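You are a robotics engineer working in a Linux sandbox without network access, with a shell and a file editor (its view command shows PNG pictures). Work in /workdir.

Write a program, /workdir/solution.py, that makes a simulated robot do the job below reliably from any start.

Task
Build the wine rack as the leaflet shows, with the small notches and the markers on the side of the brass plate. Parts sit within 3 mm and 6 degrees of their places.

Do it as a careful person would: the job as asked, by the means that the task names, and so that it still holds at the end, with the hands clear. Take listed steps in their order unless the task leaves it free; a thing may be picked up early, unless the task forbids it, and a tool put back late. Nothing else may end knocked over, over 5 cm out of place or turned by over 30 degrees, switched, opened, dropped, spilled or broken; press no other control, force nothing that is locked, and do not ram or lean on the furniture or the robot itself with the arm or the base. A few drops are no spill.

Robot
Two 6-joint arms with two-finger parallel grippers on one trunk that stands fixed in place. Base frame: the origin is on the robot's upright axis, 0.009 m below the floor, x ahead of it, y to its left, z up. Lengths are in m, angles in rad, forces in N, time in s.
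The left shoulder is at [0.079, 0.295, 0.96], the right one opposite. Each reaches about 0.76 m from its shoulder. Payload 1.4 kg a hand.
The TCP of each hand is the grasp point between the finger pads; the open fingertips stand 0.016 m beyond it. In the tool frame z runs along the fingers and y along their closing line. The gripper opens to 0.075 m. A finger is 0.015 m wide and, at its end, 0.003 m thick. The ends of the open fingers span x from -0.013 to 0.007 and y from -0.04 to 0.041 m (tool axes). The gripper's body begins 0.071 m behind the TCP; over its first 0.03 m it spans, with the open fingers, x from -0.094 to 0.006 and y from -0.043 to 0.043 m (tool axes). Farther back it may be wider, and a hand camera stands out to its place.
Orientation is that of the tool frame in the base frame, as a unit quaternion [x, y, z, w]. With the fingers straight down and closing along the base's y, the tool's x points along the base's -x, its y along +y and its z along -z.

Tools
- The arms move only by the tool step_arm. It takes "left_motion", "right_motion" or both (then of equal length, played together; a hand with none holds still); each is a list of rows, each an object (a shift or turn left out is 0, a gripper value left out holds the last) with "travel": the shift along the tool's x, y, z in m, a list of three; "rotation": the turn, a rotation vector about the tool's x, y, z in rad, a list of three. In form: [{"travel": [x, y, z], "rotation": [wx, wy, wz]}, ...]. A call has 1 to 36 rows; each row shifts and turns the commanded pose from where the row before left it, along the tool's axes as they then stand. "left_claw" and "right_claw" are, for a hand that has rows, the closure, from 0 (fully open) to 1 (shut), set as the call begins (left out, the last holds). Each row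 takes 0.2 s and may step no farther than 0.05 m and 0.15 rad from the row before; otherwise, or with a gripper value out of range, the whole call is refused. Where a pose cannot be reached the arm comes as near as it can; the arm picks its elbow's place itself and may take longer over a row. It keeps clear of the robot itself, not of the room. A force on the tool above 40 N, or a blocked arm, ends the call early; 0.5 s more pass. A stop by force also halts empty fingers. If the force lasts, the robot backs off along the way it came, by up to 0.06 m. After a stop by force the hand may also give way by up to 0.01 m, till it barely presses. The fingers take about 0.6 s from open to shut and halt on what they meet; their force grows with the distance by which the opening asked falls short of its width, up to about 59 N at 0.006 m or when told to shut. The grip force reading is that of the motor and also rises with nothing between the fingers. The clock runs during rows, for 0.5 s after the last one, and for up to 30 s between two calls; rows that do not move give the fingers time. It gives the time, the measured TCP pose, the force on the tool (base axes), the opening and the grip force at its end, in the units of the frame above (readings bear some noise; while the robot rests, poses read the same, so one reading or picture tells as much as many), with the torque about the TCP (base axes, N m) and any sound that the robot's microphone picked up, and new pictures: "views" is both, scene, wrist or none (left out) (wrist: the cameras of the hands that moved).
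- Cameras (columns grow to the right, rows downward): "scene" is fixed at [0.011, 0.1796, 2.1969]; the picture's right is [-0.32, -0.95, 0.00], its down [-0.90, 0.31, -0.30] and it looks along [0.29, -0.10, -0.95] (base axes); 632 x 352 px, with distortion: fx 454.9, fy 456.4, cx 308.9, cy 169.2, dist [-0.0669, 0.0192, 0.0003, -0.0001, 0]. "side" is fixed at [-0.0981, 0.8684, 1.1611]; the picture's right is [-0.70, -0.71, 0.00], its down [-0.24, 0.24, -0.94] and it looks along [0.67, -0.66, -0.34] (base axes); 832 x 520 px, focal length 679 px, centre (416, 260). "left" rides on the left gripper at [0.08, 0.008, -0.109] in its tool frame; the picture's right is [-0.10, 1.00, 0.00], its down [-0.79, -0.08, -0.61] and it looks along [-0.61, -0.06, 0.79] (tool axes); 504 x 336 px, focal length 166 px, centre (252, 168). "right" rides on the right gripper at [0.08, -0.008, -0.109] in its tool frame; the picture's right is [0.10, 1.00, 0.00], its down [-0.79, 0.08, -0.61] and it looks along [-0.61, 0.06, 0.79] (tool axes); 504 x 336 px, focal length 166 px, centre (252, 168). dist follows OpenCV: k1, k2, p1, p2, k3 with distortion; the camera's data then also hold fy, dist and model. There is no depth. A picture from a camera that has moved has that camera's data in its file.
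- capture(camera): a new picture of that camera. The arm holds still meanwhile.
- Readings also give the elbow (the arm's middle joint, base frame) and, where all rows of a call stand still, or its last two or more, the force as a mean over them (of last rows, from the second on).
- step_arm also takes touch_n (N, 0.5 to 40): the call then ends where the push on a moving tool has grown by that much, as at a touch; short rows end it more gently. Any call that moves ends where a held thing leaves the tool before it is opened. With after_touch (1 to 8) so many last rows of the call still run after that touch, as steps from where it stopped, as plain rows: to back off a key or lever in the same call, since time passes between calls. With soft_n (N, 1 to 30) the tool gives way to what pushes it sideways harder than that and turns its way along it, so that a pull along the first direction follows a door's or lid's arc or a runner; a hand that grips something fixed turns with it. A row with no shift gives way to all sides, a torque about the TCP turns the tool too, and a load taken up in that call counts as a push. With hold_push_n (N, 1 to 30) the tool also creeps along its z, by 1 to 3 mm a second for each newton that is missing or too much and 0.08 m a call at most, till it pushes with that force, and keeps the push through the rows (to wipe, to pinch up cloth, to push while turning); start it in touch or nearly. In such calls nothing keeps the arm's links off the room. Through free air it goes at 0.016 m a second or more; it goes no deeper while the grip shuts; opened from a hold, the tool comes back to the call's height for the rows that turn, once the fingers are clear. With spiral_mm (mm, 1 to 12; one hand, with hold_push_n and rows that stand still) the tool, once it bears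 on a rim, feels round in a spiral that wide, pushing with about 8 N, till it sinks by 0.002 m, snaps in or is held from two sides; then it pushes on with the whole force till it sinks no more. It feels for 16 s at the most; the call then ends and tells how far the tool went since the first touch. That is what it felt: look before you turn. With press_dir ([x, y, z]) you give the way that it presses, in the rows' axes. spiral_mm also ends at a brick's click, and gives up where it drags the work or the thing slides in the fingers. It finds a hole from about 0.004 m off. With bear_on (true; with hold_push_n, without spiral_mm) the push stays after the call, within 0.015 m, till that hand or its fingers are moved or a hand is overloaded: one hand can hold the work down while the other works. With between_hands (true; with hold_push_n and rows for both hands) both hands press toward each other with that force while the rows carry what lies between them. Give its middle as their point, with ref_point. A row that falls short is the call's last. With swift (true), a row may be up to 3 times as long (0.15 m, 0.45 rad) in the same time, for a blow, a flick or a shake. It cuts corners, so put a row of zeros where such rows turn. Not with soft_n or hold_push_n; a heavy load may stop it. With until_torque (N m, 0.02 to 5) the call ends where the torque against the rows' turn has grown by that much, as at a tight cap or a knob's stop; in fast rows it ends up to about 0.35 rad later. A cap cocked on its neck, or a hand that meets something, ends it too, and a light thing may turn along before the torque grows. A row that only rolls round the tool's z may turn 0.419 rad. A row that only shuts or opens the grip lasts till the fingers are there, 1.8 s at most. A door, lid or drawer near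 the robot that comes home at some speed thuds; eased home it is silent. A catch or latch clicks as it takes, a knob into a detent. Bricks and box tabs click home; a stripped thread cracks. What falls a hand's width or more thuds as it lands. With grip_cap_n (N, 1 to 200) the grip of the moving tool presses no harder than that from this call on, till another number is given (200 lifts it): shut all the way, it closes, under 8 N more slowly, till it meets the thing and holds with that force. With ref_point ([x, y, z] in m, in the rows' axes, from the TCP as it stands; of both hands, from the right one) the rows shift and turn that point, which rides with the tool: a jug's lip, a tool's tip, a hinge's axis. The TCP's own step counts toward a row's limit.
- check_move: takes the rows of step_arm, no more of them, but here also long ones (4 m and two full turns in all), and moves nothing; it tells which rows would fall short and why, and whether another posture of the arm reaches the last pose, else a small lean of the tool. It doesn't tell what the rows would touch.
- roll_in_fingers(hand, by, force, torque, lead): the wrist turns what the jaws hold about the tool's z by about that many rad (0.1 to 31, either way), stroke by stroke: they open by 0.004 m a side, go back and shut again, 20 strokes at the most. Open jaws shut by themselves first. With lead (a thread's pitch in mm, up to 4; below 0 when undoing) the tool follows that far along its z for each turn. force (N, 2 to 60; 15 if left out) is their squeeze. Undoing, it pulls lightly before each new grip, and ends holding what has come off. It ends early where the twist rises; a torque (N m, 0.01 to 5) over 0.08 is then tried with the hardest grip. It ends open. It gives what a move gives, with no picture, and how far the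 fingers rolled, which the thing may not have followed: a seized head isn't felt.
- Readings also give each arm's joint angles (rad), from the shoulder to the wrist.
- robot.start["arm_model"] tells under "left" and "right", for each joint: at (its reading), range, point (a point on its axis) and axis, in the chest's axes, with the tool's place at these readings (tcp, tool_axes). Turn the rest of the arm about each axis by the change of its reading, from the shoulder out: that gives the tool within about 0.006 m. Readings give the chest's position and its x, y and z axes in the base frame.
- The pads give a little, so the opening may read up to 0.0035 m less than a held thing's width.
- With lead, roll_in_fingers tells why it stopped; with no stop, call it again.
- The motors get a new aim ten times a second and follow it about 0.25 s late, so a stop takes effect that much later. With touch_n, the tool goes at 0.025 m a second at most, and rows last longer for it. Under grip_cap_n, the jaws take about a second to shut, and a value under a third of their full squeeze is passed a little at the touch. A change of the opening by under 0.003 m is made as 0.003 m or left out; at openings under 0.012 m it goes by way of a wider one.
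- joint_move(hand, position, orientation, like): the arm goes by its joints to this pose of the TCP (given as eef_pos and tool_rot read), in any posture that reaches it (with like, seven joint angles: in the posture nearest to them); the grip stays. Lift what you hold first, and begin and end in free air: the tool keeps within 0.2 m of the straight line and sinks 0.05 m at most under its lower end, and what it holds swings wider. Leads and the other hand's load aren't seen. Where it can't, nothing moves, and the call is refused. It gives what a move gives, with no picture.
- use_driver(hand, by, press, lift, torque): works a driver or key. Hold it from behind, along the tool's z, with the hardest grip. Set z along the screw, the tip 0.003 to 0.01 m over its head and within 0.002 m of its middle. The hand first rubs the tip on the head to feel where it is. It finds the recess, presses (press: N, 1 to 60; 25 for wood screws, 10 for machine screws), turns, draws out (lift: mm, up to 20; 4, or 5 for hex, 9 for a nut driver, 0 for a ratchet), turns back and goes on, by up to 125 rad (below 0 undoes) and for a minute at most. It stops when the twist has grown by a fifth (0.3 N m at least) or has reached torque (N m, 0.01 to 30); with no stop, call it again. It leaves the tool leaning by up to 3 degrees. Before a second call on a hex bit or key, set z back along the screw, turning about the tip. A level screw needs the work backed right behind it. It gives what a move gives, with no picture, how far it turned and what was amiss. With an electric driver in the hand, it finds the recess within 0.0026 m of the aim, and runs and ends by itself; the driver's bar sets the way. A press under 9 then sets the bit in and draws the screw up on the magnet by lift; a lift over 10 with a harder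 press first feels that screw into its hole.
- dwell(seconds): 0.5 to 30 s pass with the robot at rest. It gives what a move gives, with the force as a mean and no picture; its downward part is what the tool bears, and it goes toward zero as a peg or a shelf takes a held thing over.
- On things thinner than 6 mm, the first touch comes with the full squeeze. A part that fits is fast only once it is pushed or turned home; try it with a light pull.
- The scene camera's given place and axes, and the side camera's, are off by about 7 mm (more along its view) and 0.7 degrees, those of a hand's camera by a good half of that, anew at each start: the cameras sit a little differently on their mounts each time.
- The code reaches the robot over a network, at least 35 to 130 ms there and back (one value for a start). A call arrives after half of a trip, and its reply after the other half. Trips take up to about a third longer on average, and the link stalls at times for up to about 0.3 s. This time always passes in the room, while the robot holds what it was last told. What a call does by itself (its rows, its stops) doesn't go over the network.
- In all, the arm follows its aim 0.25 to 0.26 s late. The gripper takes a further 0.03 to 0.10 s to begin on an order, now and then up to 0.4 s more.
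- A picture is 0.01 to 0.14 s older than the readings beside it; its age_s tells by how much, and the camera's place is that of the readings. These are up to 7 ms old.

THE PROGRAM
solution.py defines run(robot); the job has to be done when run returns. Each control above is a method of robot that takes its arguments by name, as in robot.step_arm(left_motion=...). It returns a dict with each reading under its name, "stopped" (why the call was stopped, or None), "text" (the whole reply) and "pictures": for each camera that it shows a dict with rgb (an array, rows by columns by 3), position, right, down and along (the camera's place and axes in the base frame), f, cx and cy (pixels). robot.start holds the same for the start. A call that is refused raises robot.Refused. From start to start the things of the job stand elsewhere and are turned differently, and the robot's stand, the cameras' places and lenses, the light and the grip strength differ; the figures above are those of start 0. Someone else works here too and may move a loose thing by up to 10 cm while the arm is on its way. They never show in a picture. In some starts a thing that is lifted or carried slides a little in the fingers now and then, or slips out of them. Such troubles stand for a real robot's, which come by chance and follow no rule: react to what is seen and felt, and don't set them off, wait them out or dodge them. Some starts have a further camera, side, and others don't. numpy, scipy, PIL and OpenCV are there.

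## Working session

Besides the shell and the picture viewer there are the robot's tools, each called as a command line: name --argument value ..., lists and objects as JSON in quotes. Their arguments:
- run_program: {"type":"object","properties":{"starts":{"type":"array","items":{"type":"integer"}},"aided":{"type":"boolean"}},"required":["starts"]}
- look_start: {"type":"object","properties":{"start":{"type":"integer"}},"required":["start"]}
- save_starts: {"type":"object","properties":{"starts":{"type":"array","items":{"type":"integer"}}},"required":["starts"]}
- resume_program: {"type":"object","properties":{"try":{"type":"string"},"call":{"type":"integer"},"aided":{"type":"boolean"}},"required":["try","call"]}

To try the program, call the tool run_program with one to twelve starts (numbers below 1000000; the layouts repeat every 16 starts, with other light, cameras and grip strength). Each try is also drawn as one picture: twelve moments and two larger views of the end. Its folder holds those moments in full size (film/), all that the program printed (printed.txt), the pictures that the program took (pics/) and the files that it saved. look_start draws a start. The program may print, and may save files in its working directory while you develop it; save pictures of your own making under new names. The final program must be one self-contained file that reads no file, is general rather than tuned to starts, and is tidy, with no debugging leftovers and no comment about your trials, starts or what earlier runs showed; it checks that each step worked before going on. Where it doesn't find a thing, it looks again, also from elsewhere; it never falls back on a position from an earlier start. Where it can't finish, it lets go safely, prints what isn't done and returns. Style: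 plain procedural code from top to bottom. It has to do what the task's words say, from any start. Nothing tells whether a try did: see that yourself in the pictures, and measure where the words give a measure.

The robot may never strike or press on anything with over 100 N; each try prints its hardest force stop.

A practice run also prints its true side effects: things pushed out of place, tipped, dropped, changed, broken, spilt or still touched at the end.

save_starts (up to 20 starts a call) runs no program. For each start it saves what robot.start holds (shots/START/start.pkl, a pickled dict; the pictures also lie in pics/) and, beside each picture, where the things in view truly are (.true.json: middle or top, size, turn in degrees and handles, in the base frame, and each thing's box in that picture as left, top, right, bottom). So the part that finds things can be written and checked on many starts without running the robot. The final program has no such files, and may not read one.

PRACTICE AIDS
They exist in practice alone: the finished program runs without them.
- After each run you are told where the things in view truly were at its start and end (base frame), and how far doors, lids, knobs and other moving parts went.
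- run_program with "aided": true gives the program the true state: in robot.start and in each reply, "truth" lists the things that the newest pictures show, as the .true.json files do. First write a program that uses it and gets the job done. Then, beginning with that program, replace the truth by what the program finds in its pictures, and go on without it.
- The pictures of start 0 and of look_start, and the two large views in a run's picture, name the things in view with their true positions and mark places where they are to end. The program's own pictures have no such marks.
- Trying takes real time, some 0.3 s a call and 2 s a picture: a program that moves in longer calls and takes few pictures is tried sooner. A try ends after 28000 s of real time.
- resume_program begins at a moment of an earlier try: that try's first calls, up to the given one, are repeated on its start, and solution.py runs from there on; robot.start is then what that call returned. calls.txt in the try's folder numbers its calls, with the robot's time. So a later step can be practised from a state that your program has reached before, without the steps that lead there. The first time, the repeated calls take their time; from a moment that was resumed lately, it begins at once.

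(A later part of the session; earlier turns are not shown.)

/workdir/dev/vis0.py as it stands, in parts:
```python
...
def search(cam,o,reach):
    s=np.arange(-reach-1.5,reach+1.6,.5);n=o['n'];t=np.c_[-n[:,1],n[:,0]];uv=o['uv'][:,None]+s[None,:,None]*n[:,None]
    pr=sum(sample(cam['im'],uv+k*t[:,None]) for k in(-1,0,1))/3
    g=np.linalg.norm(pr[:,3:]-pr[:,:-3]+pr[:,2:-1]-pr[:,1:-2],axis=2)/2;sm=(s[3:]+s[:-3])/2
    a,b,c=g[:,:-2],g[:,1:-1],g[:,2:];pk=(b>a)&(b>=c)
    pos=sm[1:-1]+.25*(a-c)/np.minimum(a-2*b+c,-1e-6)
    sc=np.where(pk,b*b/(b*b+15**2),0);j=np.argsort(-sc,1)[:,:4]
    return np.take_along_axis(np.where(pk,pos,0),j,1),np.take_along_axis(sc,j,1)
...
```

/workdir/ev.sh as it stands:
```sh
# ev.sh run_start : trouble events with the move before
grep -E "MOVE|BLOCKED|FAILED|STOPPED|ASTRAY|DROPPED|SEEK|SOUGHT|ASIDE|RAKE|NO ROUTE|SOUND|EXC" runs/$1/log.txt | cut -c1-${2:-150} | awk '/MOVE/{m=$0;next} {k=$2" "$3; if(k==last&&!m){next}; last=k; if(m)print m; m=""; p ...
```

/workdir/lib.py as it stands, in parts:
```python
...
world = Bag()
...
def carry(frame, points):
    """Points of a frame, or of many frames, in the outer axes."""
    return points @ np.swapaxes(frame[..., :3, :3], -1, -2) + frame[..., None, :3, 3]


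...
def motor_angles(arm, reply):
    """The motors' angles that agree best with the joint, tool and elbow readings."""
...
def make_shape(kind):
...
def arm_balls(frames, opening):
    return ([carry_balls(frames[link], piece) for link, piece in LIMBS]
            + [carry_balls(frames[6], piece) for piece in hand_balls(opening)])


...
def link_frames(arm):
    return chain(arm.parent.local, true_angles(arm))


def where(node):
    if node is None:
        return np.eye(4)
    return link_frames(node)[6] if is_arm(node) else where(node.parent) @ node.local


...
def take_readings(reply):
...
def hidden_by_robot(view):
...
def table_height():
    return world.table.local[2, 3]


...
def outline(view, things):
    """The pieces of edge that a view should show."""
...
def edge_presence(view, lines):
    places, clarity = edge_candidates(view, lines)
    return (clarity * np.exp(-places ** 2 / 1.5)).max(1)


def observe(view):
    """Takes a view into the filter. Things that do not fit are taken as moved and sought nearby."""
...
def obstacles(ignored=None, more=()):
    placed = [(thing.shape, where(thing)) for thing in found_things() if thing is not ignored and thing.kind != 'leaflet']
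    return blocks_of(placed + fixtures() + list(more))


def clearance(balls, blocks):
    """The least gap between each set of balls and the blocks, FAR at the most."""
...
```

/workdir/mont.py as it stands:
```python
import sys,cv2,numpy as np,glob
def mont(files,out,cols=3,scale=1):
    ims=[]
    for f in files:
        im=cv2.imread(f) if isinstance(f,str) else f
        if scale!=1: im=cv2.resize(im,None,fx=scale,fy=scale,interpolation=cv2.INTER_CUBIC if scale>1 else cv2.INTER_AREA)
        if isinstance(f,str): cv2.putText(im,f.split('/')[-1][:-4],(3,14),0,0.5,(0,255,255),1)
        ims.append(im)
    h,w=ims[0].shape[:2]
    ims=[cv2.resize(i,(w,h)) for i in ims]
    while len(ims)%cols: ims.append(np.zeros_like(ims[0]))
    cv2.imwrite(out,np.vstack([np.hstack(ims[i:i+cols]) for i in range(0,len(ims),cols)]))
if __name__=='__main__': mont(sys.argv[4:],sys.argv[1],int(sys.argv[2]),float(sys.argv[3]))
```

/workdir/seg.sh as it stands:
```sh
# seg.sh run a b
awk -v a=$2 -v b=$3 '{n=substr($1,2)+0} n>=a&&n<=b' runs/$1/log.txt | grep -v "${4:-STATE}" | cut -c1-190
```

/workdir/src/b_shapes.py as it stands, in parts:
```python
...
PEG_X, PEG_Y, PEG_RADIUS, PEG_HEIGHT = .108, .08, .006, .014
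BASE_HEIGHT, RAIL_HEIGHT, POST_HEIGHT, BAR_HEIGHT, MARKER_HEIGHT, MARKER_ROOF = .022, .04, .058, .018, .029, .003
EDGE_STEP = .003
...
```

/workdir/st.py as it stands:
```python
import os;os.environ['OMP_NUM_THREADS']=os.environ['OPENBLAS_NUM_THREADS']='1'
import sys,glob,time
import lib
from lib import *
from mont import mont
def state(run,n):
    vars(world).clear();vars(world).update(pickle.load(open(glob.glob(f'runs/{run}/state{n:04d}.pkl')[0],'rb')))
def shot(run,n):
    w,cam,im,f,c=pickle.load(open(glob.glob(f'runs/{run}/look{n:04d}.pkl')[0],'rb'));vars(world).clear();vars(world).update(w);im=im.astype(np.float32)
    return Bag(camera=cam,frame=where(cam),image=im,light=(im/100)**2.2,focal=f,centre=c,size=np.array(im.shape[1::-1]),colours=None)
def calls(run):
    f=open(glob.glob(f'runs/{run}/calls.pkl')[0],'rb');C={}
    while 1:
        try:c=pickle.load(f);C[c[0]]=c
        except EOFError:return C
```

View /workdir/v/a.png

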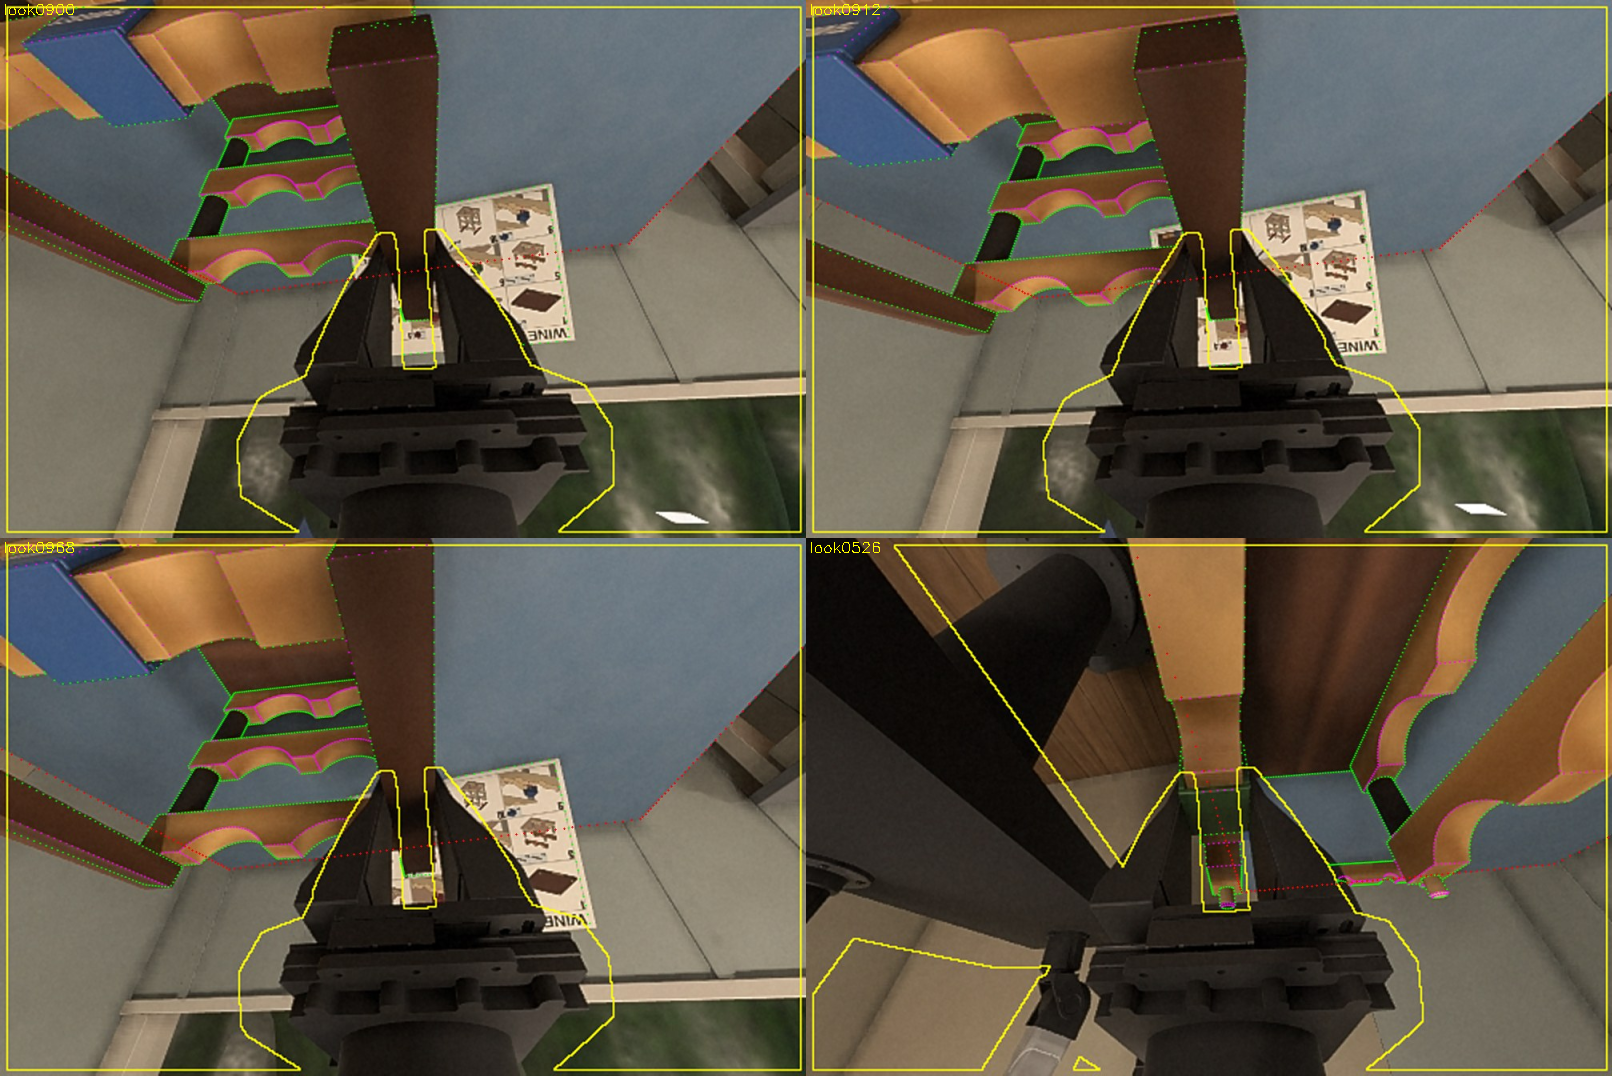

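```bash
cd /workdir && cat > t_bar.py <<'E'
from st import *
import re
res={}
for run in ('017_start16','017_start18','017_start23','017_start24','017_start21'):
    L=open(f'runs/{run}/log.txt').read()
    n0=int(re.search(r'\[(\d+)\] MOUNTED top',L).group(1))
    ns=sorted(int(f[-8:-4]) for f in glob.glob(f'runs/{run}/look*.pkl'))
    ns=[n for n in ns if n>n0][:12]
    for n in ns:
        v=shot(run,n);v.hidden=hidden_by_robot(v)
        bars=[p for p in world.parts if p.kind=='top bar' and p.slot]
        for p in world.parts:
            if p.kind=='top bar': p.found=False
        observe(v)
        if not bars: continue
        b=bars[0];b.found=True;b.local=b.slot.local
        for p in world.parts:
            if p.kind=='top bar' and p is not b: p.found=True
        out=[]
        for h in np.arange(.017,.0255,.001):
            lib.BAR_HEIGHT=h;b.shape=make_shape('top bar');o=outline(v,[b]);w=o.weights*o.rim*(carry(inv(where(b)),o.points)[:,2]>h-1e-4)
            out.append(edge_presence(v,o)@w/(w.sum()+1e-9))
        if w.sum()>20: print(run,n,round(w.sum()),np.round(out,2))
E
python3 t_bar.py
```

```text
017_start16 900 38 [0.43 0.27 0.49 0.87 0.66 0.25 0.12 0.07 0.05]
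017_start16 904 35 [0.47 0.35 0.54 0.88 0.56 0.21 0.1  0.06 0.04]
017_start16 912 33 [0.47 0.4  0.68 0.88 0.4  0.13 0.04 0.04 0.04]
017_start16 915 33 [0.47 0.38 0.73 0.84 0.36 0.16 0.06 0.04 0.05]
017_start18 1085 37 [0.29 0.41 0.64 0.96 0.62 0.36 0.58 0.5  0.25]
017_start18 1088 36 [0.28 0.38 0.6  0.92 0.6  0.33 0.24 0.2  0.17]
017_start18 1097 34 [0.4  0.36 0.63 0.93 0.53 0.31 0.17 0.12 0.09]
017_start18 1102 84 [0.77 0.77 0.72 0.69 0.63 0.6  0.55 0.53 0.51]
017_start23 944 38 [0.45 0.25 0.61 0.88 0.53 0.2  0.07 0.03 0.03]
017_start23 947 35 [0.54 0.33 0.65 0.83 0.4  0.15 0.08 0.04 0.04]
017_start23 953 33 [0.6  0.46 0.68 0.75 0.31 0.11 0.04 0.04 0.05]
017_start23 958 39 [0.32 0.21 0.56 0.82 0.54 0.21 0.08 0.04 0.02]
017_start24 762 37 [0.31 0.31 0.76 0.92 0.49 0.39 0.26 0.15 0.12]
017_start24 765 36 [0.31 0.36 0.8  0.89 0.45 0.39 0.26 0.13 0.13]
017_start24 772 34 [0.3  0.33 0.68 0.89 0.51 0.39 0.28 0.24 0.22]
017_start24 775 34 [0.27 0.37 0.75 0.87 0.45 0.36 0.25 0.23 0.19]
017_start24 780 39 [0.22 0.36 0.8  0.89 0.5  0.33 0.28 0.24 0.22]
017_start21 1417 36 [0.13 0.14 0.46 0.86 0.71 0.27 0.08 0.08 0.1 ]
```

```bash
cd /workdir && for s in 17 18 23; do echo == $s; sh ev.sh 017_start$s; done
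```

```text
== 17
[2180] MOVE top8 left table 4.009 [0.47  0.44  0.738]
[2189] STOPPED stopped in row 11 (left hand): the held thing left the tool; the commanded pose is now the measured one []
[2189] DROPPED top8
[2189] FAILED top8
[2189] SEEK top8 False
[2198] SOUGHT top8 True [ 0.454  0.445  0.738 -0.    -0.    -2.763]
[2198] MOVE top8 left table 4.483 [0.48  0.45  0.738]
[2207] STOPPED stopped in row 5 (left hand): the force on the tool passed its limit at 40 N (the readings are from after the stop); the commanded pose
[2208] FAILED top8
== 18
[248] MOVE red18 left slot 1.063 [0.35  0.07  0.777]
[274] FAILED red18
[274] ASIDE red18
[287] MOVE red18 left slot 1.63 [0.35  0.07  0.777]
[314] FAILED red18
[314] ASIDE red18
[327] MOVE red18 left slot 1.871 [0.35  0.07  0.777]
[352] FAILED red18
[352] ASIDE red18
[365] MOVE red18 left slot 3.094 [0.35  0.07  0.777]
[391] FAILED red18
[391] ASIDE red18
[403] MOVE red18 left slot 3.965 [0.35  0.07  0.776]
[428] FAILED red18
[428] ASIDE red18
[441] MOVE red18 left slot 2.4 [0.35  0.071 0.776]
[466] FAILED red18
[466] ASIDE red18
[878] MOVE bott7 left slot 1.564 [0.509 0.068 0.959]
[918] STOPPED None ['left hand out of reach, approached as far as the arm can: row 14 (row 14: joint 4 at its end (1 is at the shoulder); short by 0.0
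[920] MOVE neck3 right table 6.803 [ 0.58  -0.15   0.741]
[921] ASTRAY [ 0.007  0.022 -0.11   0.12   0.037 -0.021]
== 23
[404] MOVE post15 right slot 0.8269 [ 0.363 -0.017  0.808]
[409] FAILED post15
[409] SEEK base0 True
[708] MOVE bott6 left slot 2.012 [0.515 0.101 0.964]
[750] BLOCKED 0
[763] BLOCKED 1
[773] BLOCKED 2
[798] STOPPED None ['left hand out of reach, approached as far as the arm can: row 13 (row 13: joint 4 at its end (1 is at the shoulder); short by 0.0
[800] MOVE neck4 right slot 1.073 [0.356 0.09  0.964]
[808] FAILED neck4
[808] SEEK base0 True
```

```bash
cd /workdir && sh ev.sh 017_start21 170; echo; grep -E "MOVE|RAKE" runs/017_start17/log.txt | sed -n '18,32p' | cut -c1-100
```

```text
[105] MOVE gree19 left table 4.946 [0.33  0.22  0.733]
[157] SEEK neck6 True
[229] MOVE red18 left slot 1.124 [ 0.331 -0.022  0.769]
[257] FAILED red18
[257] ASIDE red18
[269] MOVE red18 left slot 1.112 [ 0.331 -0.022  0.769]
[294] FAILED red18
[294] ASIDE red18
[307] MOVE red18 left slot 2.063 [ 0.331 -0.022  0.769]
[332] FAILED red18
[332] ASIDE red18
[344] MOVE red18 left slot 2.043 [ 0.331 -0.022  0.769]
[369] FAILED red18
[369] ASIDE red18
[382] MOVE red18 left slot 2.363 [ 0.331 -0.022  0.769]
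[405] FAILED red18
[405] ASIDE red18
[419] MOVE red18 left slot 4.246 [ 0.331 -0.022  0.769]
[444] FAILED red18
[444] ASIDE red18
[456] MOVE red18 left slot 2.008 [ 0.331 -0.022  0.769]
[480] FAILED red18
[480] ASIDE red18
[493] MOVE red18 left slot 4.165 [ 0.33  -0.022  0.769]
[519] FAILED red18
[519] ASIDE red18
[531] MOVE red18 left slot 1.48 [ 0.33  -0.022  0.769]
[558] FAILED red18
[558] ASIDE red18
[571] MOVE red18 left slot 1.738 [ 0.33  -0.022  0.769]
[595] BLOCKED 0
[606] FAILED red18
[606] ASIDE red18
[619] MOVE red18 left slot 4.136 [ 0.33  -0.022  0.769]
[644] BLOCKED 0
[654] BLOCKED 1
[669] MOVE post13 right slot 0.9821 [ 0.507 -0.099  0.795]
[692] BLOCKED 0
[859] MOVE gree19 left slot 1.088 [ 0.331 -0.022  0.868]
[875] STOPPED None ['left hand out of reach, approached as far as the arm can: row 6 (row 6: joint 4 at its end (1 is at the shoulder); short by 0.016 m and 0.07 rad)']
[875] ASTRAY [0. 0. 0. 0. 0. 0.]
[875] FAILED gree19
[875] ASIDE gree19
[878] ASTRAY [ 0.074 -0.081  0.019  0.157  0.014 -0.136]
[878] ASIDE gree19
[890] RAKE gree19 left [ 0.444  0.23  -0.866  0.558  0.558  0.756] [-0.08  -0.041 -0.   ]
[894] SEEK gree19 True
[897] MOVE post17 left table 3.92 [0.4   0.38  0.734]
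[905] FAILED post17
[905] SEEK gree19 True
[911] MOVE post17 left table 3.994 [0.41  0.37  0.735]
[918] FAILED post17
[918] SEEK gree19 True
[924] MOVE post17 left table 4.236 [0.38  0.36  0.735]
[931] FAILED post17
[931] SEEK gree19 True
[941] SOUGHT gree19 True [ 0.494  0.532  0.75   0.136 -2.156 -2.156]
[941] RAKE gree19 left [ 0.434  0.247 -0.866  0.529  0.567  0.757] [-0.052 -0.03  -0.   ]
[952] SEEK gree19 False
[961] SOUGHT gree19 True [0.437 0.52  0.735 0.    0.    0.549]
[1022] MOVE post14 left slot 1.218 [0.47  0.113 0.894]
[1029] STOPPED None ["left hand out of reach, approached as far as the arm can: row 12 (row 12: the arm would meet the robot's body; short by 0.005 m and 0.017 rad)"]
[1030] FAILED post14
[1030] MOVE post14 left slot 1.966 [0.47  0.114 0.894]
[1039] STOPPED None ["left hand out of reach, approached as far as the arm can: row 4 (row 4: the arm would meet the robot's body; short by 0.02 m and 0.052 rad)"]
[1040] FAILED post14
[1072] MOVE post10 right slot 1.162 [ 0.351 -0.128  0.895]
[1097] BLOCKED 0
[1113] MOVE post14 left slot 1.884 [0.313 0.085 0.894]
[1119] STOPPED None ["left hand out of reach, approached as far as the arm can: row 8 (row 8: the arm would meet the robot's body; short by 0.011 m and 0.035 rad)"]
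[1120] FAILED post14
[1120] MOVE post14 left slot 2.4 [0.313 0.085 0.894]
[1128] STOPPED None ["left hand out of reach, approached as far as the arm can: row 4 (row 4: the arm would meet the robot's body; short by 0.021 m and 0.07 rad)"]
[1129] FAILED post14
[1129] MOVE post14 left slot 1.241 [0.312 0.085 0.894]
[1136] STOPPED None ["left hand out of reach, approached as far as the arm can: row 4 (row 4: the arm would meet the robot's body; short by 0.02 m and 0.052 rad)"]
[1137] FAILED post14
[1137] MOVE post14 left slot 2.465 [0.312 0.085 0.894]
[1144] STOPPED None ["left hand out of reach, approached as far as the arm can: row 2 (row 2: the arm would meet the robot's body; short by 0.013 m and 0.035 rad)"]
[1145] FAILED post14
[1180] MOVE bott5 left slot 1.574 [0.489 0.008 0.953]
[1196] ASTRAY [ 0.013 -0.072  0.12  -0.041 -0.029  0.007]
[1196] FAILED bott5
[1196] ASIDE bott5
[1366] MOVE top9 left table 6.117 [0.6   0.38  0.735]
[1368] ASTRAY [-0.007  0.04  -0.093  0.012 -0.009  0.02 ]
[1368] FAILED top9
[1368] MOVE top9 left table 6.581 [0.6   0.38  0.735]
[1372] FAILED top9
[1372] SEEK top9 True
[1375] MOVE top9 left table 8.278 [0.61  0.4   0.735]
[1379] FAILED top9

[558] MOVE post15 right slot 0.8886 [ 0.353 -0.103  0.897]
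[587] MOVE post14 right slot 1.036 [0.315 0.111 0.897]
[617] MOVE top8 left table 3.955 [0.47  0.47  0.737]
[640] MOVE top8 left table 3.905 [0.48  0.46  0.737]
[664] MOVE top8 left table 3.888 [0.49  0.46  0.737]
[685] MOVE top8 left table 3.941 [0.49  0.49  0.737]
[708] MOVE top8 left table 3.925 [0.48  0.49  0.737]
[730] MOVE top8 left table 3.941 [0.49  0.47  0.737]
[751] MOVE top8 left table 3.919 [0.48  0.45  0.737]
[774] MOVE top8 left table 3.906 [0.47  0.45  0.737]
[795] MOVE top8 left table 3.884 [0.46  0.45  0.737]
[817] MOVE top8 left table 3.918 [0.46  0.44  0.737]
[839] MOVE top8 left table 3.956 [0.48  0.47  0.737]
[860] MOVE top8 left table 3.9 [0.49  0.46  0.737]
[881] MOVE top8 left table 3.894 [0.48  0.46  0.737]
```

View /workdir/runs/017_start21/film.png

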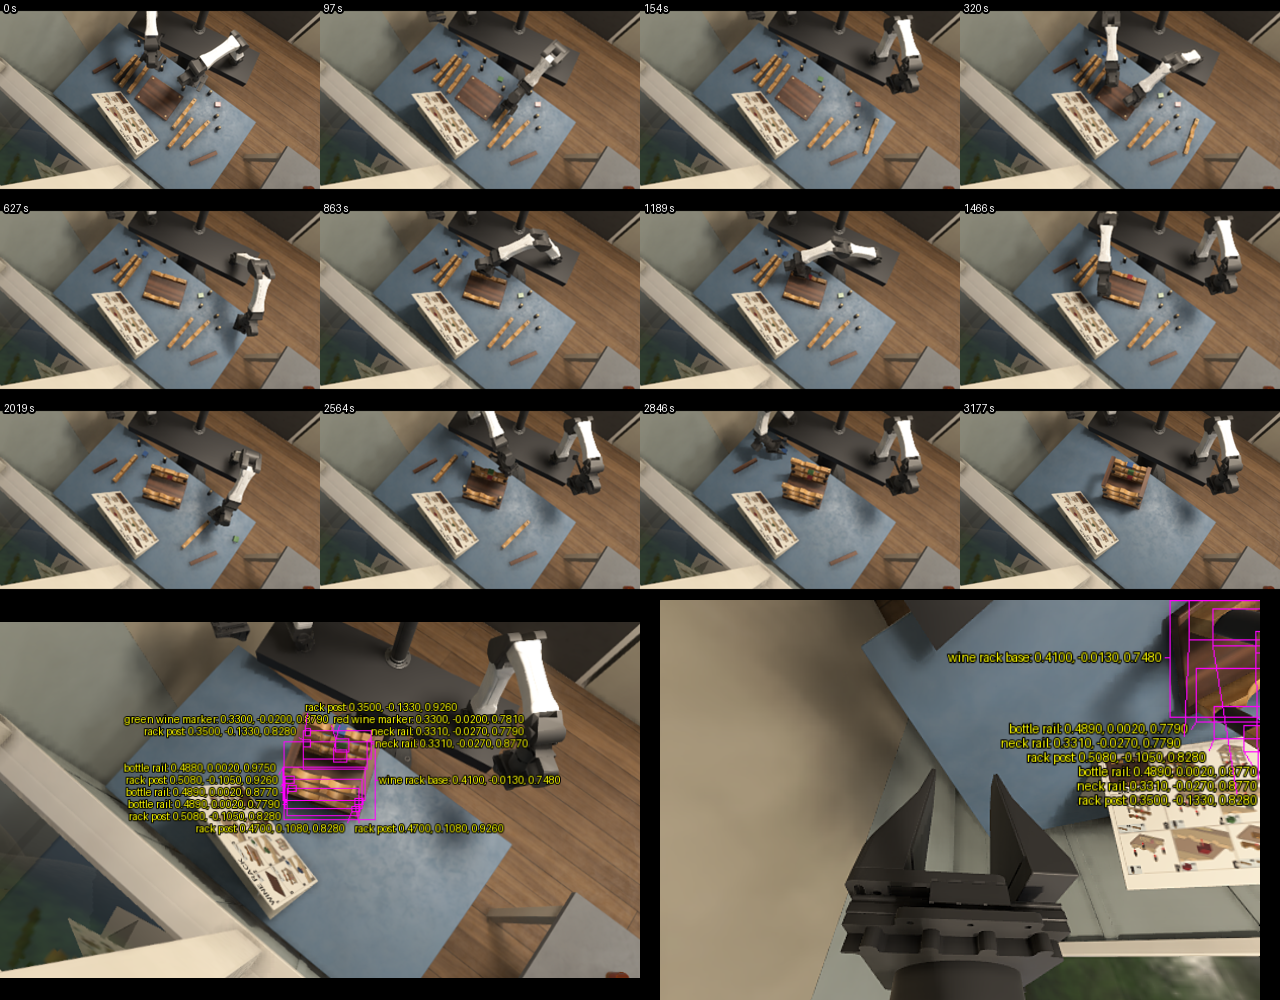

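```bash
cd /workdir && sed -i 's/= .022, .04, .058, .018, .029, .003/= .022, .04, .058, .02, .029, .003/' src/b_shapes.py && cat > t1.py <<'E'
from st import *
def show(run,a,b,k):
    C=calls(run);state(run,min(int(f[-8:-4]) for f in glob.glob(f'runs/{run}/state*.pkl')));arm=world.arms[k]
    for n in range(a,b+1):
        c=C[n]
        if c[1]=='capture': continue
        r=c[4];print(n,c[1][:4],c[2] if c[1]=='step_arm' else '','cmd',c[3][k],'err',np.round(1000*(motor_angles(arm,r)-c[3][k])),'F',r[arm.name+'_contact_force'],r[arm.name+'_width'],round(r['time_s']))
if __name__=='__main__': show(sys.argv[1],*map(int,sys.argv[2:]))
E
python3 t1.py 017_start16 690 703 0; python3 t1.py 017_start16 755 758 0;python3 t1.py 017_start16 861 866 0;  python3 t1.py 017_start18 917 923 0; python3 t1.py 017_start21 1193 1196 0;  python3 t1.py 017_start21 1367 1368 0; python3 t1.py 017_start21 872 878 0
R=runs/017_start16; ls $R/look069*.jpg $R/look070*.jpg; python3 mont.py v/a.png 2 .7 $R/look0693.jpg $R/look0696.jpg runs/017_start17/look2204.jpg runs/017_start21/look0256.jpg
```

```text
690 step {} cmd [ 0.696 -0.283  0.275 -0.107  0.002 -0.024] err [ 2. -8.  2. -0.  8. -7.] F [0.2, 0.3, 0.7] 0.0407 1594
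691 step {} cmd [ 0.999  0.906 -0.186 -0.664 -0.554  1.577] err [  1. -12.  11.   2.  11.  -3.] F [-1.2, -4.0, 0.3] 0.0407 1602
692 dwel  cmd [ 0.999  0.906 -0.186 -0.664 -0.554  1.577] err [  1. -12.  11.   2.  11.  -3.] F [-0.6, -3.9, 1.4] 0.0407 1602
694 step {} cmd [ 1.002  0.969 -0.174 -0.74  -0.558  1.576] err [  4.   1.  14. -11.   3.  -6.] F [0.9, 2.6, -0.9] 0.0407 1607
695 dwel  cmd [ 1.002  0.969 -0.174 -0.74  -0.558  1.576] err [ 4.  1. 13. -6.  3. -7.] F [-0.7, -0.2, -1.3] 0.0407 1608
697 step {} cmd [ 0.997  1.036 -0.179 -0.804 -0.559  1.579] err [ 12. -37.  -4.  20.   4.  -1.] F [-0.1, 1.4, 6.6] 0.0407 1613
698 step {} cmd [ 0.992  1.057 -0.172 -0.818 -0.56   1.578] err [ 16. -57.  -8.  26.   5.   2.] F [-2.4, -2.9, 9.7] 0.0405 1617
699 step {} cmd [ 0.989  1.07  -0.169 -0.824 -0.561  1.576] err [ 19. -65. -20.  39.   8.   1.] F [-2.1, 1.5, 12.7] 0.0405 1620
700 step {} cmd [ 0.987  1.071 -0.164 -0.831 -0.561  1.576] err [ 21. -72. -13.  29.   9.   2.] F [-4.3, 1.2, 12.9] 0.0407 1622
701 step {} cmd [ 0.985  1.072 -0.162 -0.833 -0.562  1.576] err [ 22. -67. -24.  41.   9.   3.] F [-4.6, -2.1, 12.7] 0.0405 1625
702 step {} cmd [ 0.983  1.072 -0.158 -0.837 -0.563  1.575] err [ 26. -65. -39.  66.  10.   1.] F [-1.7, -5.4, 1.4] 0.0407 1627
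703 step {} cmd [ 0.982  0.94  -0.171 -0.692 -0.562  1.576] err [ 2. 17. -5.  6. -1. -2.] F [1.1, 0.7, -1.4] 0.0407 1632
756 step {} cmd [-0.132  0.578 -0.361 -0.308 -0.553  1.79 ] err [ 5.  5. -8. 11. -9. -5.] F [-1.1, 0.5, -1.2] 0.0235 1753
757 step {'left_claw': 0.44666666666666666} cmd [-0.132  0.578 -0.361 -0.308 -0.553  1.79 ] err [ 5.  6. -9. 11. -9. -5.] F [-3.2, -0.1, -0.7] 0.0416 1754
758 step {} cmd [-0.132  0.63  -0.697 -0.035 -0.57   1.792] err [ 10.  13.  27. -12.  -1. -15.] F [-7.5, 0.0, -4.1] 0.0416 1758
861 dwel  cmd [ 0.691 -0.29   0.281 -0.117 -0.004 -0.022] err [ -5.  15. -24.  -2.  13.  -2.] F [0.4, 0.2, 1.8] 0.0416 1996
863 step {} cmd [ 0.691 -0.29   0.281 -0.117 -0.004 -0.022] err [ -5.  15. -24.  -2.  13.  -2.] F [1.6, 0.9, 2.2] 0.0416 2003
864 step {} cmd [ 0.422  1.238 -0.882 -0.992 -0.047 -0.074] err [  12.   55. -136.   74.   15.  -12.] F [-7.1, -4.3, 1.0] 0.0416 2009
865 step {} cmd [ 0.422  1.239 -0.882 -0.991 -0.046 -0.075] err [ 0. 39. -7.  2. -1. -9.] F [11.0, 4.6, -2.2] 0.0416 2010
866 dwel  cmd [ 0.422  1.239 -0.882 -0.991 -0.046 -0.075] err [ 0. 40. -7. -1. -1. -9.] F [11.2, 5.3, -1.2] 0.0416 2012
917 step {'left_claw': 0.44399999999999995} cmd [-0.226  0.723 -0.623 -0.289 -0.598  1.734] err [ -7.   2. -26.  21.  11.   5.] F [-6.9, 0.9, -2.9] 0.0414 2168
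918 step {} cmd [-0.227  0.871 -1.141  0.061 -0.602  1.737] err [  -2.  -68.  175. -161.    1.    5.] F [-5.5, 0.4, -4.5] 0.0414 2172
919 dwel  cmd [-0.229  0.803 -0.967 -0.1   -0.602  1.742] err [ 0.  1. -2.  2. -0. -0.] F [-7.3, -0.4, -5.0] 0.0414 2173
921 step {} cmd [ 0.703 -0.312  0.273 -0.223 -0.034 -0.078] err [   7.   22. -110.  120.   37.  -21.] F [0.1, -1.3, -0.6] 0.0414 2179
922 step {} cmd [ 0.71  -0.29   0.163 -0.103  0.003 -0.099] err [0. 0. 0. 0. 0. 0.] F [-0.5, -0.9, -0.7] 0.0414 2186
923 dwel  cmd [ 0.71  -0.29   0.163 -0.103  0.003 -0.099] err [0. 0. 0. 0. 0. 0.] F [-0.6, -1.4, -0.2] 0.0414 2188
1193 step {} cmd [ 0.031  0.678  0.004 -1.322 -0.155 -0.276] err [  6.   8.  25.  -8. -26.  17.] F [3.8, -0.7, -1.5] 0.0237 2613
1194 dwel  cmd [ 0.031  0.678  0.004 -1.322 -0.155 -0.276] err [  6.   8.  25.  -8. -26.  17.] F [3.6, -0.4, -1.9] 0.0237 2614
1196 step {} cmd [-0.542  0.795 -1.015 -0.283 -0.411 -0.731] err [ 13. -72. 120. -41. -29.   7.] F [-3.1, 2.9, -3.5] 0.0237 2620
1367 step {} cmd [ 0.707 -0.296  0.282 -0.286  0.023  0.045] err [-12.   1.  30. -32. -25.  12.] F [0.9, 0.3, 0.4] 0.0416 3007
1368 step {} cmd [ 0.366  1.187 -0.863 -0.804 -0.589 -0.882] err [ -7.  40. -93.  12.  -9.  20.] F [-5.1, -1.5, 1.2] 0.0416 3012
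872 dwel  cmd [-0.369  0.209  0.711 -1.147 -0.073 -0.529] err [  4.  14. -19.   9.  -1.   2.] F [2.0, -0.7, -1.1] 0.0299 1876
874 step {} cmd [-0.706  0.505 -0.945 -0.304  0.596 -0.42 ] err [  -1.   34. -100.   55.  -22.  -16.] F [-5.9, 4.3, -4.3] 0.0299 1885
875 step {} cmd [-1.049  1.299 -1.331  0.746  0.261 -0.221] err [ 283. -625.  273. -885.  243. -167.] F [-2.4, 3.0, -3.2] 0.0299 1887
876 dwel  cmd [-0.766  0.674 -1.058 -0.139  0.505 -0.387] err [-0.  0.  0.  0. -0.  0.] F [-2.2, 3.6, -4.2] 0.0299 1888
878 step {} cmd [ 0.537  0.514  0.49  -1.861 -0.239 -0.237] err [  74.  -81.   19.  157.   14. -136.] F [3.5, 2.2, -1.0] 0.0299 1896
runs/017_start16/look0693.jpg
runs/017_start16/look0696.jpg
runs/017_start16/look0706.jpg
runs/017_start16/look0709.jpg[ WARN:0@0.020] global loadsave.cpp:275 findDecoder imread_('runs/017_start17/look2204.jpg'): can't open/read file: check file path/integrity
Traceback (most recent call last):
  File "/workdir/mont.py", line 13, in <module>
    if __name__=='__main__': mont(sys.argv[4:],sys.argv[1],int(sys.argv[2]),float(sys.argv[3]))
                             ~~~~^^^^^^^^^^^^^^^^^^^^^^^^^^^^^^^^^^^^^^^^^^^^^^^^^^^^^^^^^^^^^^
  File "/workdir/mont.py", line 6, in mont
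    if scale!=1: im=cv2.resize(im,None,fx=scale,fy=scale,interpolation=cv2.INTER_CUBIC if scale>1 else cv2.INTER_AREA)
                    ~~~~~~~~~~^^^^^^^^^^^^^^^^^^^^^^^^^^^^^^^^^^^^^^^^^^^^^^^^^^^^^^^^^^^^^^^^^^^^^^^^^^^^^^^^^^^^^^^^
cv2.error: OpenCV(4.12.0) /io/opencv/modules/imgproc/src/resize.cpp:4208: error: (-215:Assertion failed) !ssize.empty() in function 'resize'
```

View /workdir/v/a.png

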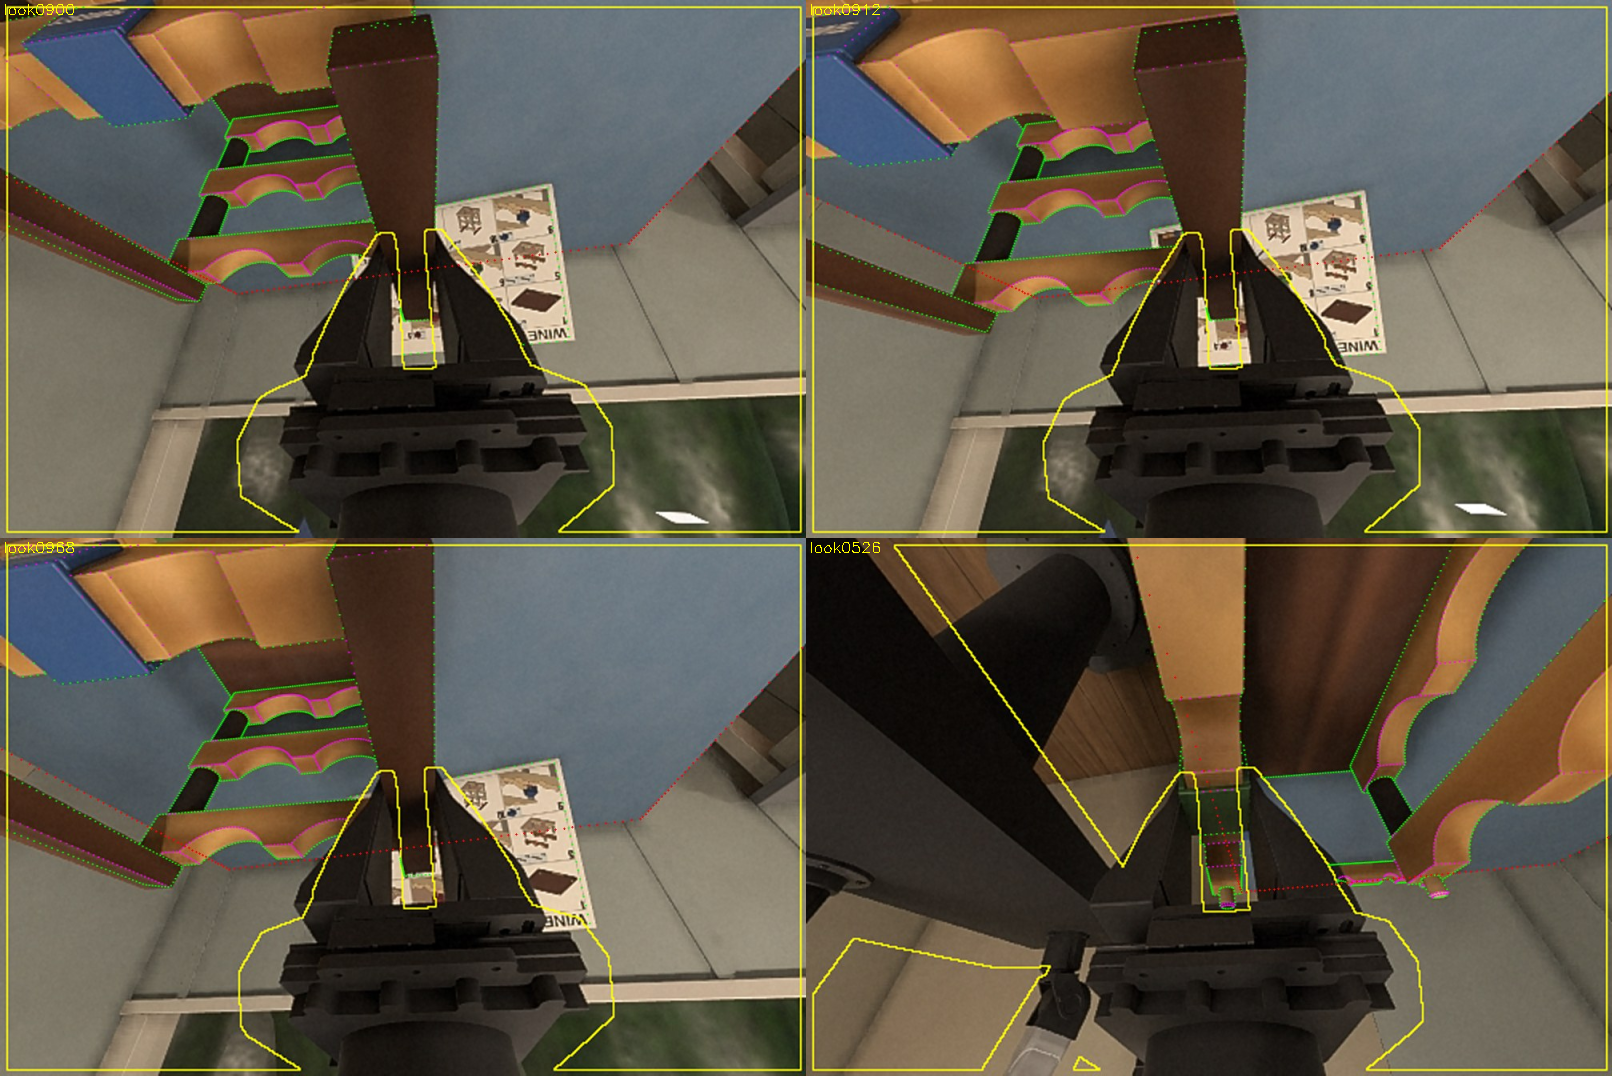

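```bash
cd /workdir && python3 - <<'E'
from st import *
for run,ns in (('017_start16',[758]),('017_start18',[918]),('017_start23',[798]),('017_start21',[875,1029,1039,1119])):
    C=calls(run)
    for n in ns: print(run,n,[l for l in C[n][4]['text'].split('\n') if not l.startswith(('left_','right_','chest','time_s','truth','trul'))][:3], C[n][4]['time_s']-C[n-1][4].get('time_s',0))
E
R=runs/017_start16; ls runs/017_start17/look22[01]*.jpg | head -4; sh seg.sh 017_start21 240 257 settle;  sh seg.sh 017_start21 859 890 settle; sh seg.sh 017_start17 2180 2208
```

```text
017_start16 758 ['left hand out of reach, approached as far as the arm can: row 17 (row 17: joint 4 at its end (1 is at the shoulder); short by 0.008 m and 0.017 rad)', "left joints allow a turn about the tool's z of: [0.0, -0.175]", 'stops so far: 1, the hardest at 40 N'] 4.0
017_start18 918 ['left hand out of reach, approached as far as the arm can: row 14 (row 14: joint 4 at its end (1 is at the shoulder); short by 0.025 m and 0.052 rad)', "left joints allow a turn about the tool's z of: [0.0, -0.175]"] 3.400000000000091
017_start23 798 ['left hand out of reach, approached as far as the arm can: row 13 (row 13: joint 4 at its end (1 is at the shoulder); short by 0.023 m and 0.052 rad)', "left joints allow a turn about the tool's z of: [0.0, 0.0]"] 3.2999999999999545
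017_start21 875 ['left hand out of reach, approached as far as the arm can: row 6 (row 6: joint 4 at its end (1 is at the shoulder); short by 0.016 m and 0.07 rad)', "left joints allow a turn about the tool's z of: [1.745, -0.175]"] 1.699999999999818
017_start21 1029 ["left hand out of reach, approached as far as the arm can: row 12 (row 12: the arm would meet the robot's body; short by 0.005 m and 0.017 rad)", "left joints allow a turn about the tool's z of: [0.0, -2.269]"] 2264.9
017_start21 1039 ["left hand out of reach, approached as far as the arm can: row 4 (row 4: the arm would meet the robot's body; short by 0.02 m and 0.052 rad)", "left joints allow a turn about the tool's z of: [0.175, -2.269]"] 2282.7
017_start21 1119 ["left hand out of reach, approached as far as the arm can: row 8 (row 8: the arm would meet the robot's body; short by 0.011 m and 0.035 rad)", "left joints allow a turn about the tool's z of: [0.0, -2.269]"] 2448.5
runs/017_start17/look2202.jpg
runs/017_start17/look2205.jpg
runs/017_start17/look2211.jpg
runs/017_start17/look2214.jpg
[240] grip red18 0.0302
[243]    held red18 s18 m0.78 t0.68 [ 5.4 -0.2 20.5] [-0.272  0.    -0.962]
[246]    held red18 s18 m0.82 t0.52 [ 5.4 -0.3 20.6] [-0.269  0.003 -0.963]
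[249]    held red18 s18 m0.80 t0.32 [ 5.5 -0.3 20.7] [-0.264  0.005 -0.964]
[250] above [-1.2  0.3 30.  -2.5 13.6 -1. ]
[252] nodded [ 2.2  1.3 20.2  2.5 -8.1 -0.3]
[253] pressed 3 [  4.    0.9   9.2   3.6 -17.4   0.1]
[256]   doubt 0 ['red18 o-7 s19 m0.40 t0.13']
[256]   doubt 1 ['red18 o3 s8 m0.11 t0.00']
[256]   doubt 2 ['red18 o-0 s8 m0.18 t0.03']
[256]    held red18 s19 m0.40 t0.13 [ 5.5 -0.3 20.7] [-0.264  0.005 -0.964]
[257] FAILED red18
[257] STATE real 672s cpu 43s
[257] ASIDE red18
[859] MOUNTED neck7 [-0.9  0.   0.3 -3.6 -0.3  3.4] 0.8783
[859] STATE real 2340s cpu 89s
[859] MOVE gree19 left slot 1.088 [ 0.331 -0.022  0.868]
[868]   doubt 0 ['base0 o-6 s60 m0.39 t0.43']
[868]   doubt 1 ['base0 o-1 s61 m0.39 t0.46']
[868]   doubt 2 ['base0 o-0 s63 m0.38 t0.45']
[870] grip gree19 0.0299
[873]   doubt 0 ['gree19 o-5 s17 m0.31 t0.71']
[873]   doubt 1 ['gree19 o-1 s16 m0.31 t0.75']
[873]    held gree19 s10 m0.85 t0.91 [-49.3  -0.6  47.7] [ 0.753 -0.012 -0.658]
[875] STOPPED None ['left hand out of reach, approached as far as the arm can: row 6 (row 6: joint 4 at its end (1 is at the shoulder); short by 0.016 m and 0.07 rad)']
[875] ASTRAY [0. 0. 0. 0. 0. 0.]
[875] FAILED gree19
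[875] STATE real 2379s cpu 92s
[875] ASIDE gree19
[877]   doubt 0 ['red18 o9 s13 m0.66 t0.57']
[877]    held gree19 s10 m0.63 t0.95 [-49.9  -2.2  51.6] [ 0.709 -0.009 -0.706]
[878] ASTRAY [ 0.074 -0.081  0.019  0.157  0.014 -0.136]
[878] STATE real 2390s cpu 93s
[878] ASIDE gree19
[880]    held gree19 s28 m0.51 t0.46 [-48.8  -3.6  52.4] [ 0.679 -0.022 -0.734]
[883]    held gree19 s27 m0.53 t0.35 [-48.3  -3.6  52. ] [ 0.678 -0.021 -0.735]
[885] down 8.947
[890]   doubt 0 ['gree19 o13 s39 m0.22 t0.58']
[890]   doubt 1 ['gree19 o1 s39 m0.29 t0.60']
[890]   doubt 2 ['gree19 o-0 s39 m0.31 t0.60']
[890] STATE real 2418s cpu 93s
[890] RAKE gree19 left [ 0.444  0.23  -0.866  0.558  0.558  0.756] [-0.08  -0.041 -0.   ]
[2180] MOVE top8 left table 4.009 [0.47  0.44  0.738]
[2184]    settle 3.4 [-1.  3. 10. -8. -1.  5.] [-1.  0.  2. -3. -0.  2.]
[2187]    settle 1.2 [-0. -6.  4. -5. -0.  2.] [-2.  2.  8. -7. -1.  5.]
[2188] grip top8 0.0232
[2189] STOPPED stopped in row 11 (left hand): the held thing left the tool; the commanded pose is now the measured one []
[2189] DROPPED top8
[2189] FAILED top8
[2189] SEEK top8 False
[2192] detect top bar 0.7035 0.7044 [ 0.454  0.445  0.738 -0.    -0.    -2.773]
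[2195] detect top bar 0.7566 0.8192 [ 0.455  0.444  0.738 -0.    -0.    -2.762]
[2198] detect top bar 0.7629 0.8451 [ 0.454  0.445  0.738 -0.    -0.    -2.763]
[2198] SOUGHT top8 True [ 0.454  0.445  0.738 -0.    -0.    -2.763]
[2198] MOVE top8 left table 4.483 [0.48  0.45  0.738]
[2203]    settle 0.6 [-1. -3. -3. 10. -2.  1.] [-0. -0.  0. -0. -0.  0.]
[2206]    settle 4.9 [-0. -6. 10.  8. -4.  0.] [-1. -2. -1.  5. -1.  1.]
[2207] STOPPED stopped in row 5 (left hand): the force on the tool passed its limit at 40 N (the readings are from after the stop); the commanded pose is now the measured one []
[2208] FAILED top8
[2208] MOVE top8 left table 5.783 [0.45  0.44  0.738]
```

```bash
cd /workdir && python3 t1.py 017_start17 2201 2208 0; python3 mont.py v/a.png 2 .7 runs/017_start16/look0696.jpg runs/017_start17/look2205.jpg runs/017_start21/look0256.jpg runs/017_start21/look0873.jpg; python3 - <<'E'
from st import *
for run,n,m in (('017_start16',696,697),('017_start17',2205,2206)):
    v=shot(run,n);observe(v);C=calls(run);take_readings(C[m][4]);a=world.arms[0]
    print(where(a));P=arm_balls(link_frames(a),a.opening)
    for i,p in enumerate(P): print(i,np.round(1000*clearance(p,obstacles()),1),np.round(1000*((p[:,2]-p[:,3]).min()-table_height()),1),end=' | ')
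    print()
E
```

```text
2201 dwel  cmd [ 0.355  0.355  0.687 -1.768  0.036  0.072] err [-5. 10. -6.  7.  1.  1.] F [2.1, 1.1, -1.9] 0.0414 4775
2203 step {} cmd [ 0.358  0.453  0.705 -1.887  0.039  0.072] err [-1. -3. -3. 10. -2.  1.] F [-0.9, 0.9, 0.5] 0.0414 4779
2204 dwel  cmd [ 0.358  0.453  0.705 -1.887  0.039  0.072] err [-1. -3. -3. 10. -2.  1.] F [-0.6, -0.5, 0.6] 0.0414 4780
2206 step {} cmd [ 0.355  0.56   0.719 -2.01   0.041  0.072] err [-1. -7.  8. 13. -5.  1.] F [-2.7, -0.3, 2.3] 0.0414 4784
2207 step {} cmd [ 0.356  0.563  0.715 -2.015  0.041  0.072] err [ -1.  11. -22.  20.  -3.  -6.] F [-1.0, 0.5, 3.0] 0.0414 4786
2208 step {} cmd [ 0.354  0.36   0.681 -1.778  0.043  0.075] err [  4.   1.  14. -18.   0.   2.] F [-2.0, -0.4, -1.0] 0.0414 4790
[[ 0.727 -0.506  0.463  0.388]
 [-0.439 -0.862 -0.253  0.628]
 [ 0.528 -0.019 -0.849  0.777]
 [ 0.     0.     0.     1.   ]]
0 34.8 182.3 | 1 40.0 198.5 | 2 40.0 126.8 | 3 -0.3 27.6 | 4 6.6 43.5 | 5 15.9 28.4 | 6 18.7 44.7 | 7 -1.4 52.2 | 8 29.8 83.7 | 9 40.0 144.7 | 
[[-0.72  -0.366  0.59   0.446]
 [-0.284  0.931  0.231  0.441]
 [-0.634 -0.002 -0.774  0.754]
 [ 0.     0.     0.     1.   ]]
0 30.2 170.3 | 1 40.0 189.6 | 2 40.0 173.5 | 3 7.2 0.7 | 4 39.6 53.9 | 5 9.2 0.7 | 6 35.3 54.0 | 7 37.9 62.4 | 8 40.0 95.8 | 9 40.0 29.0 | 
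```

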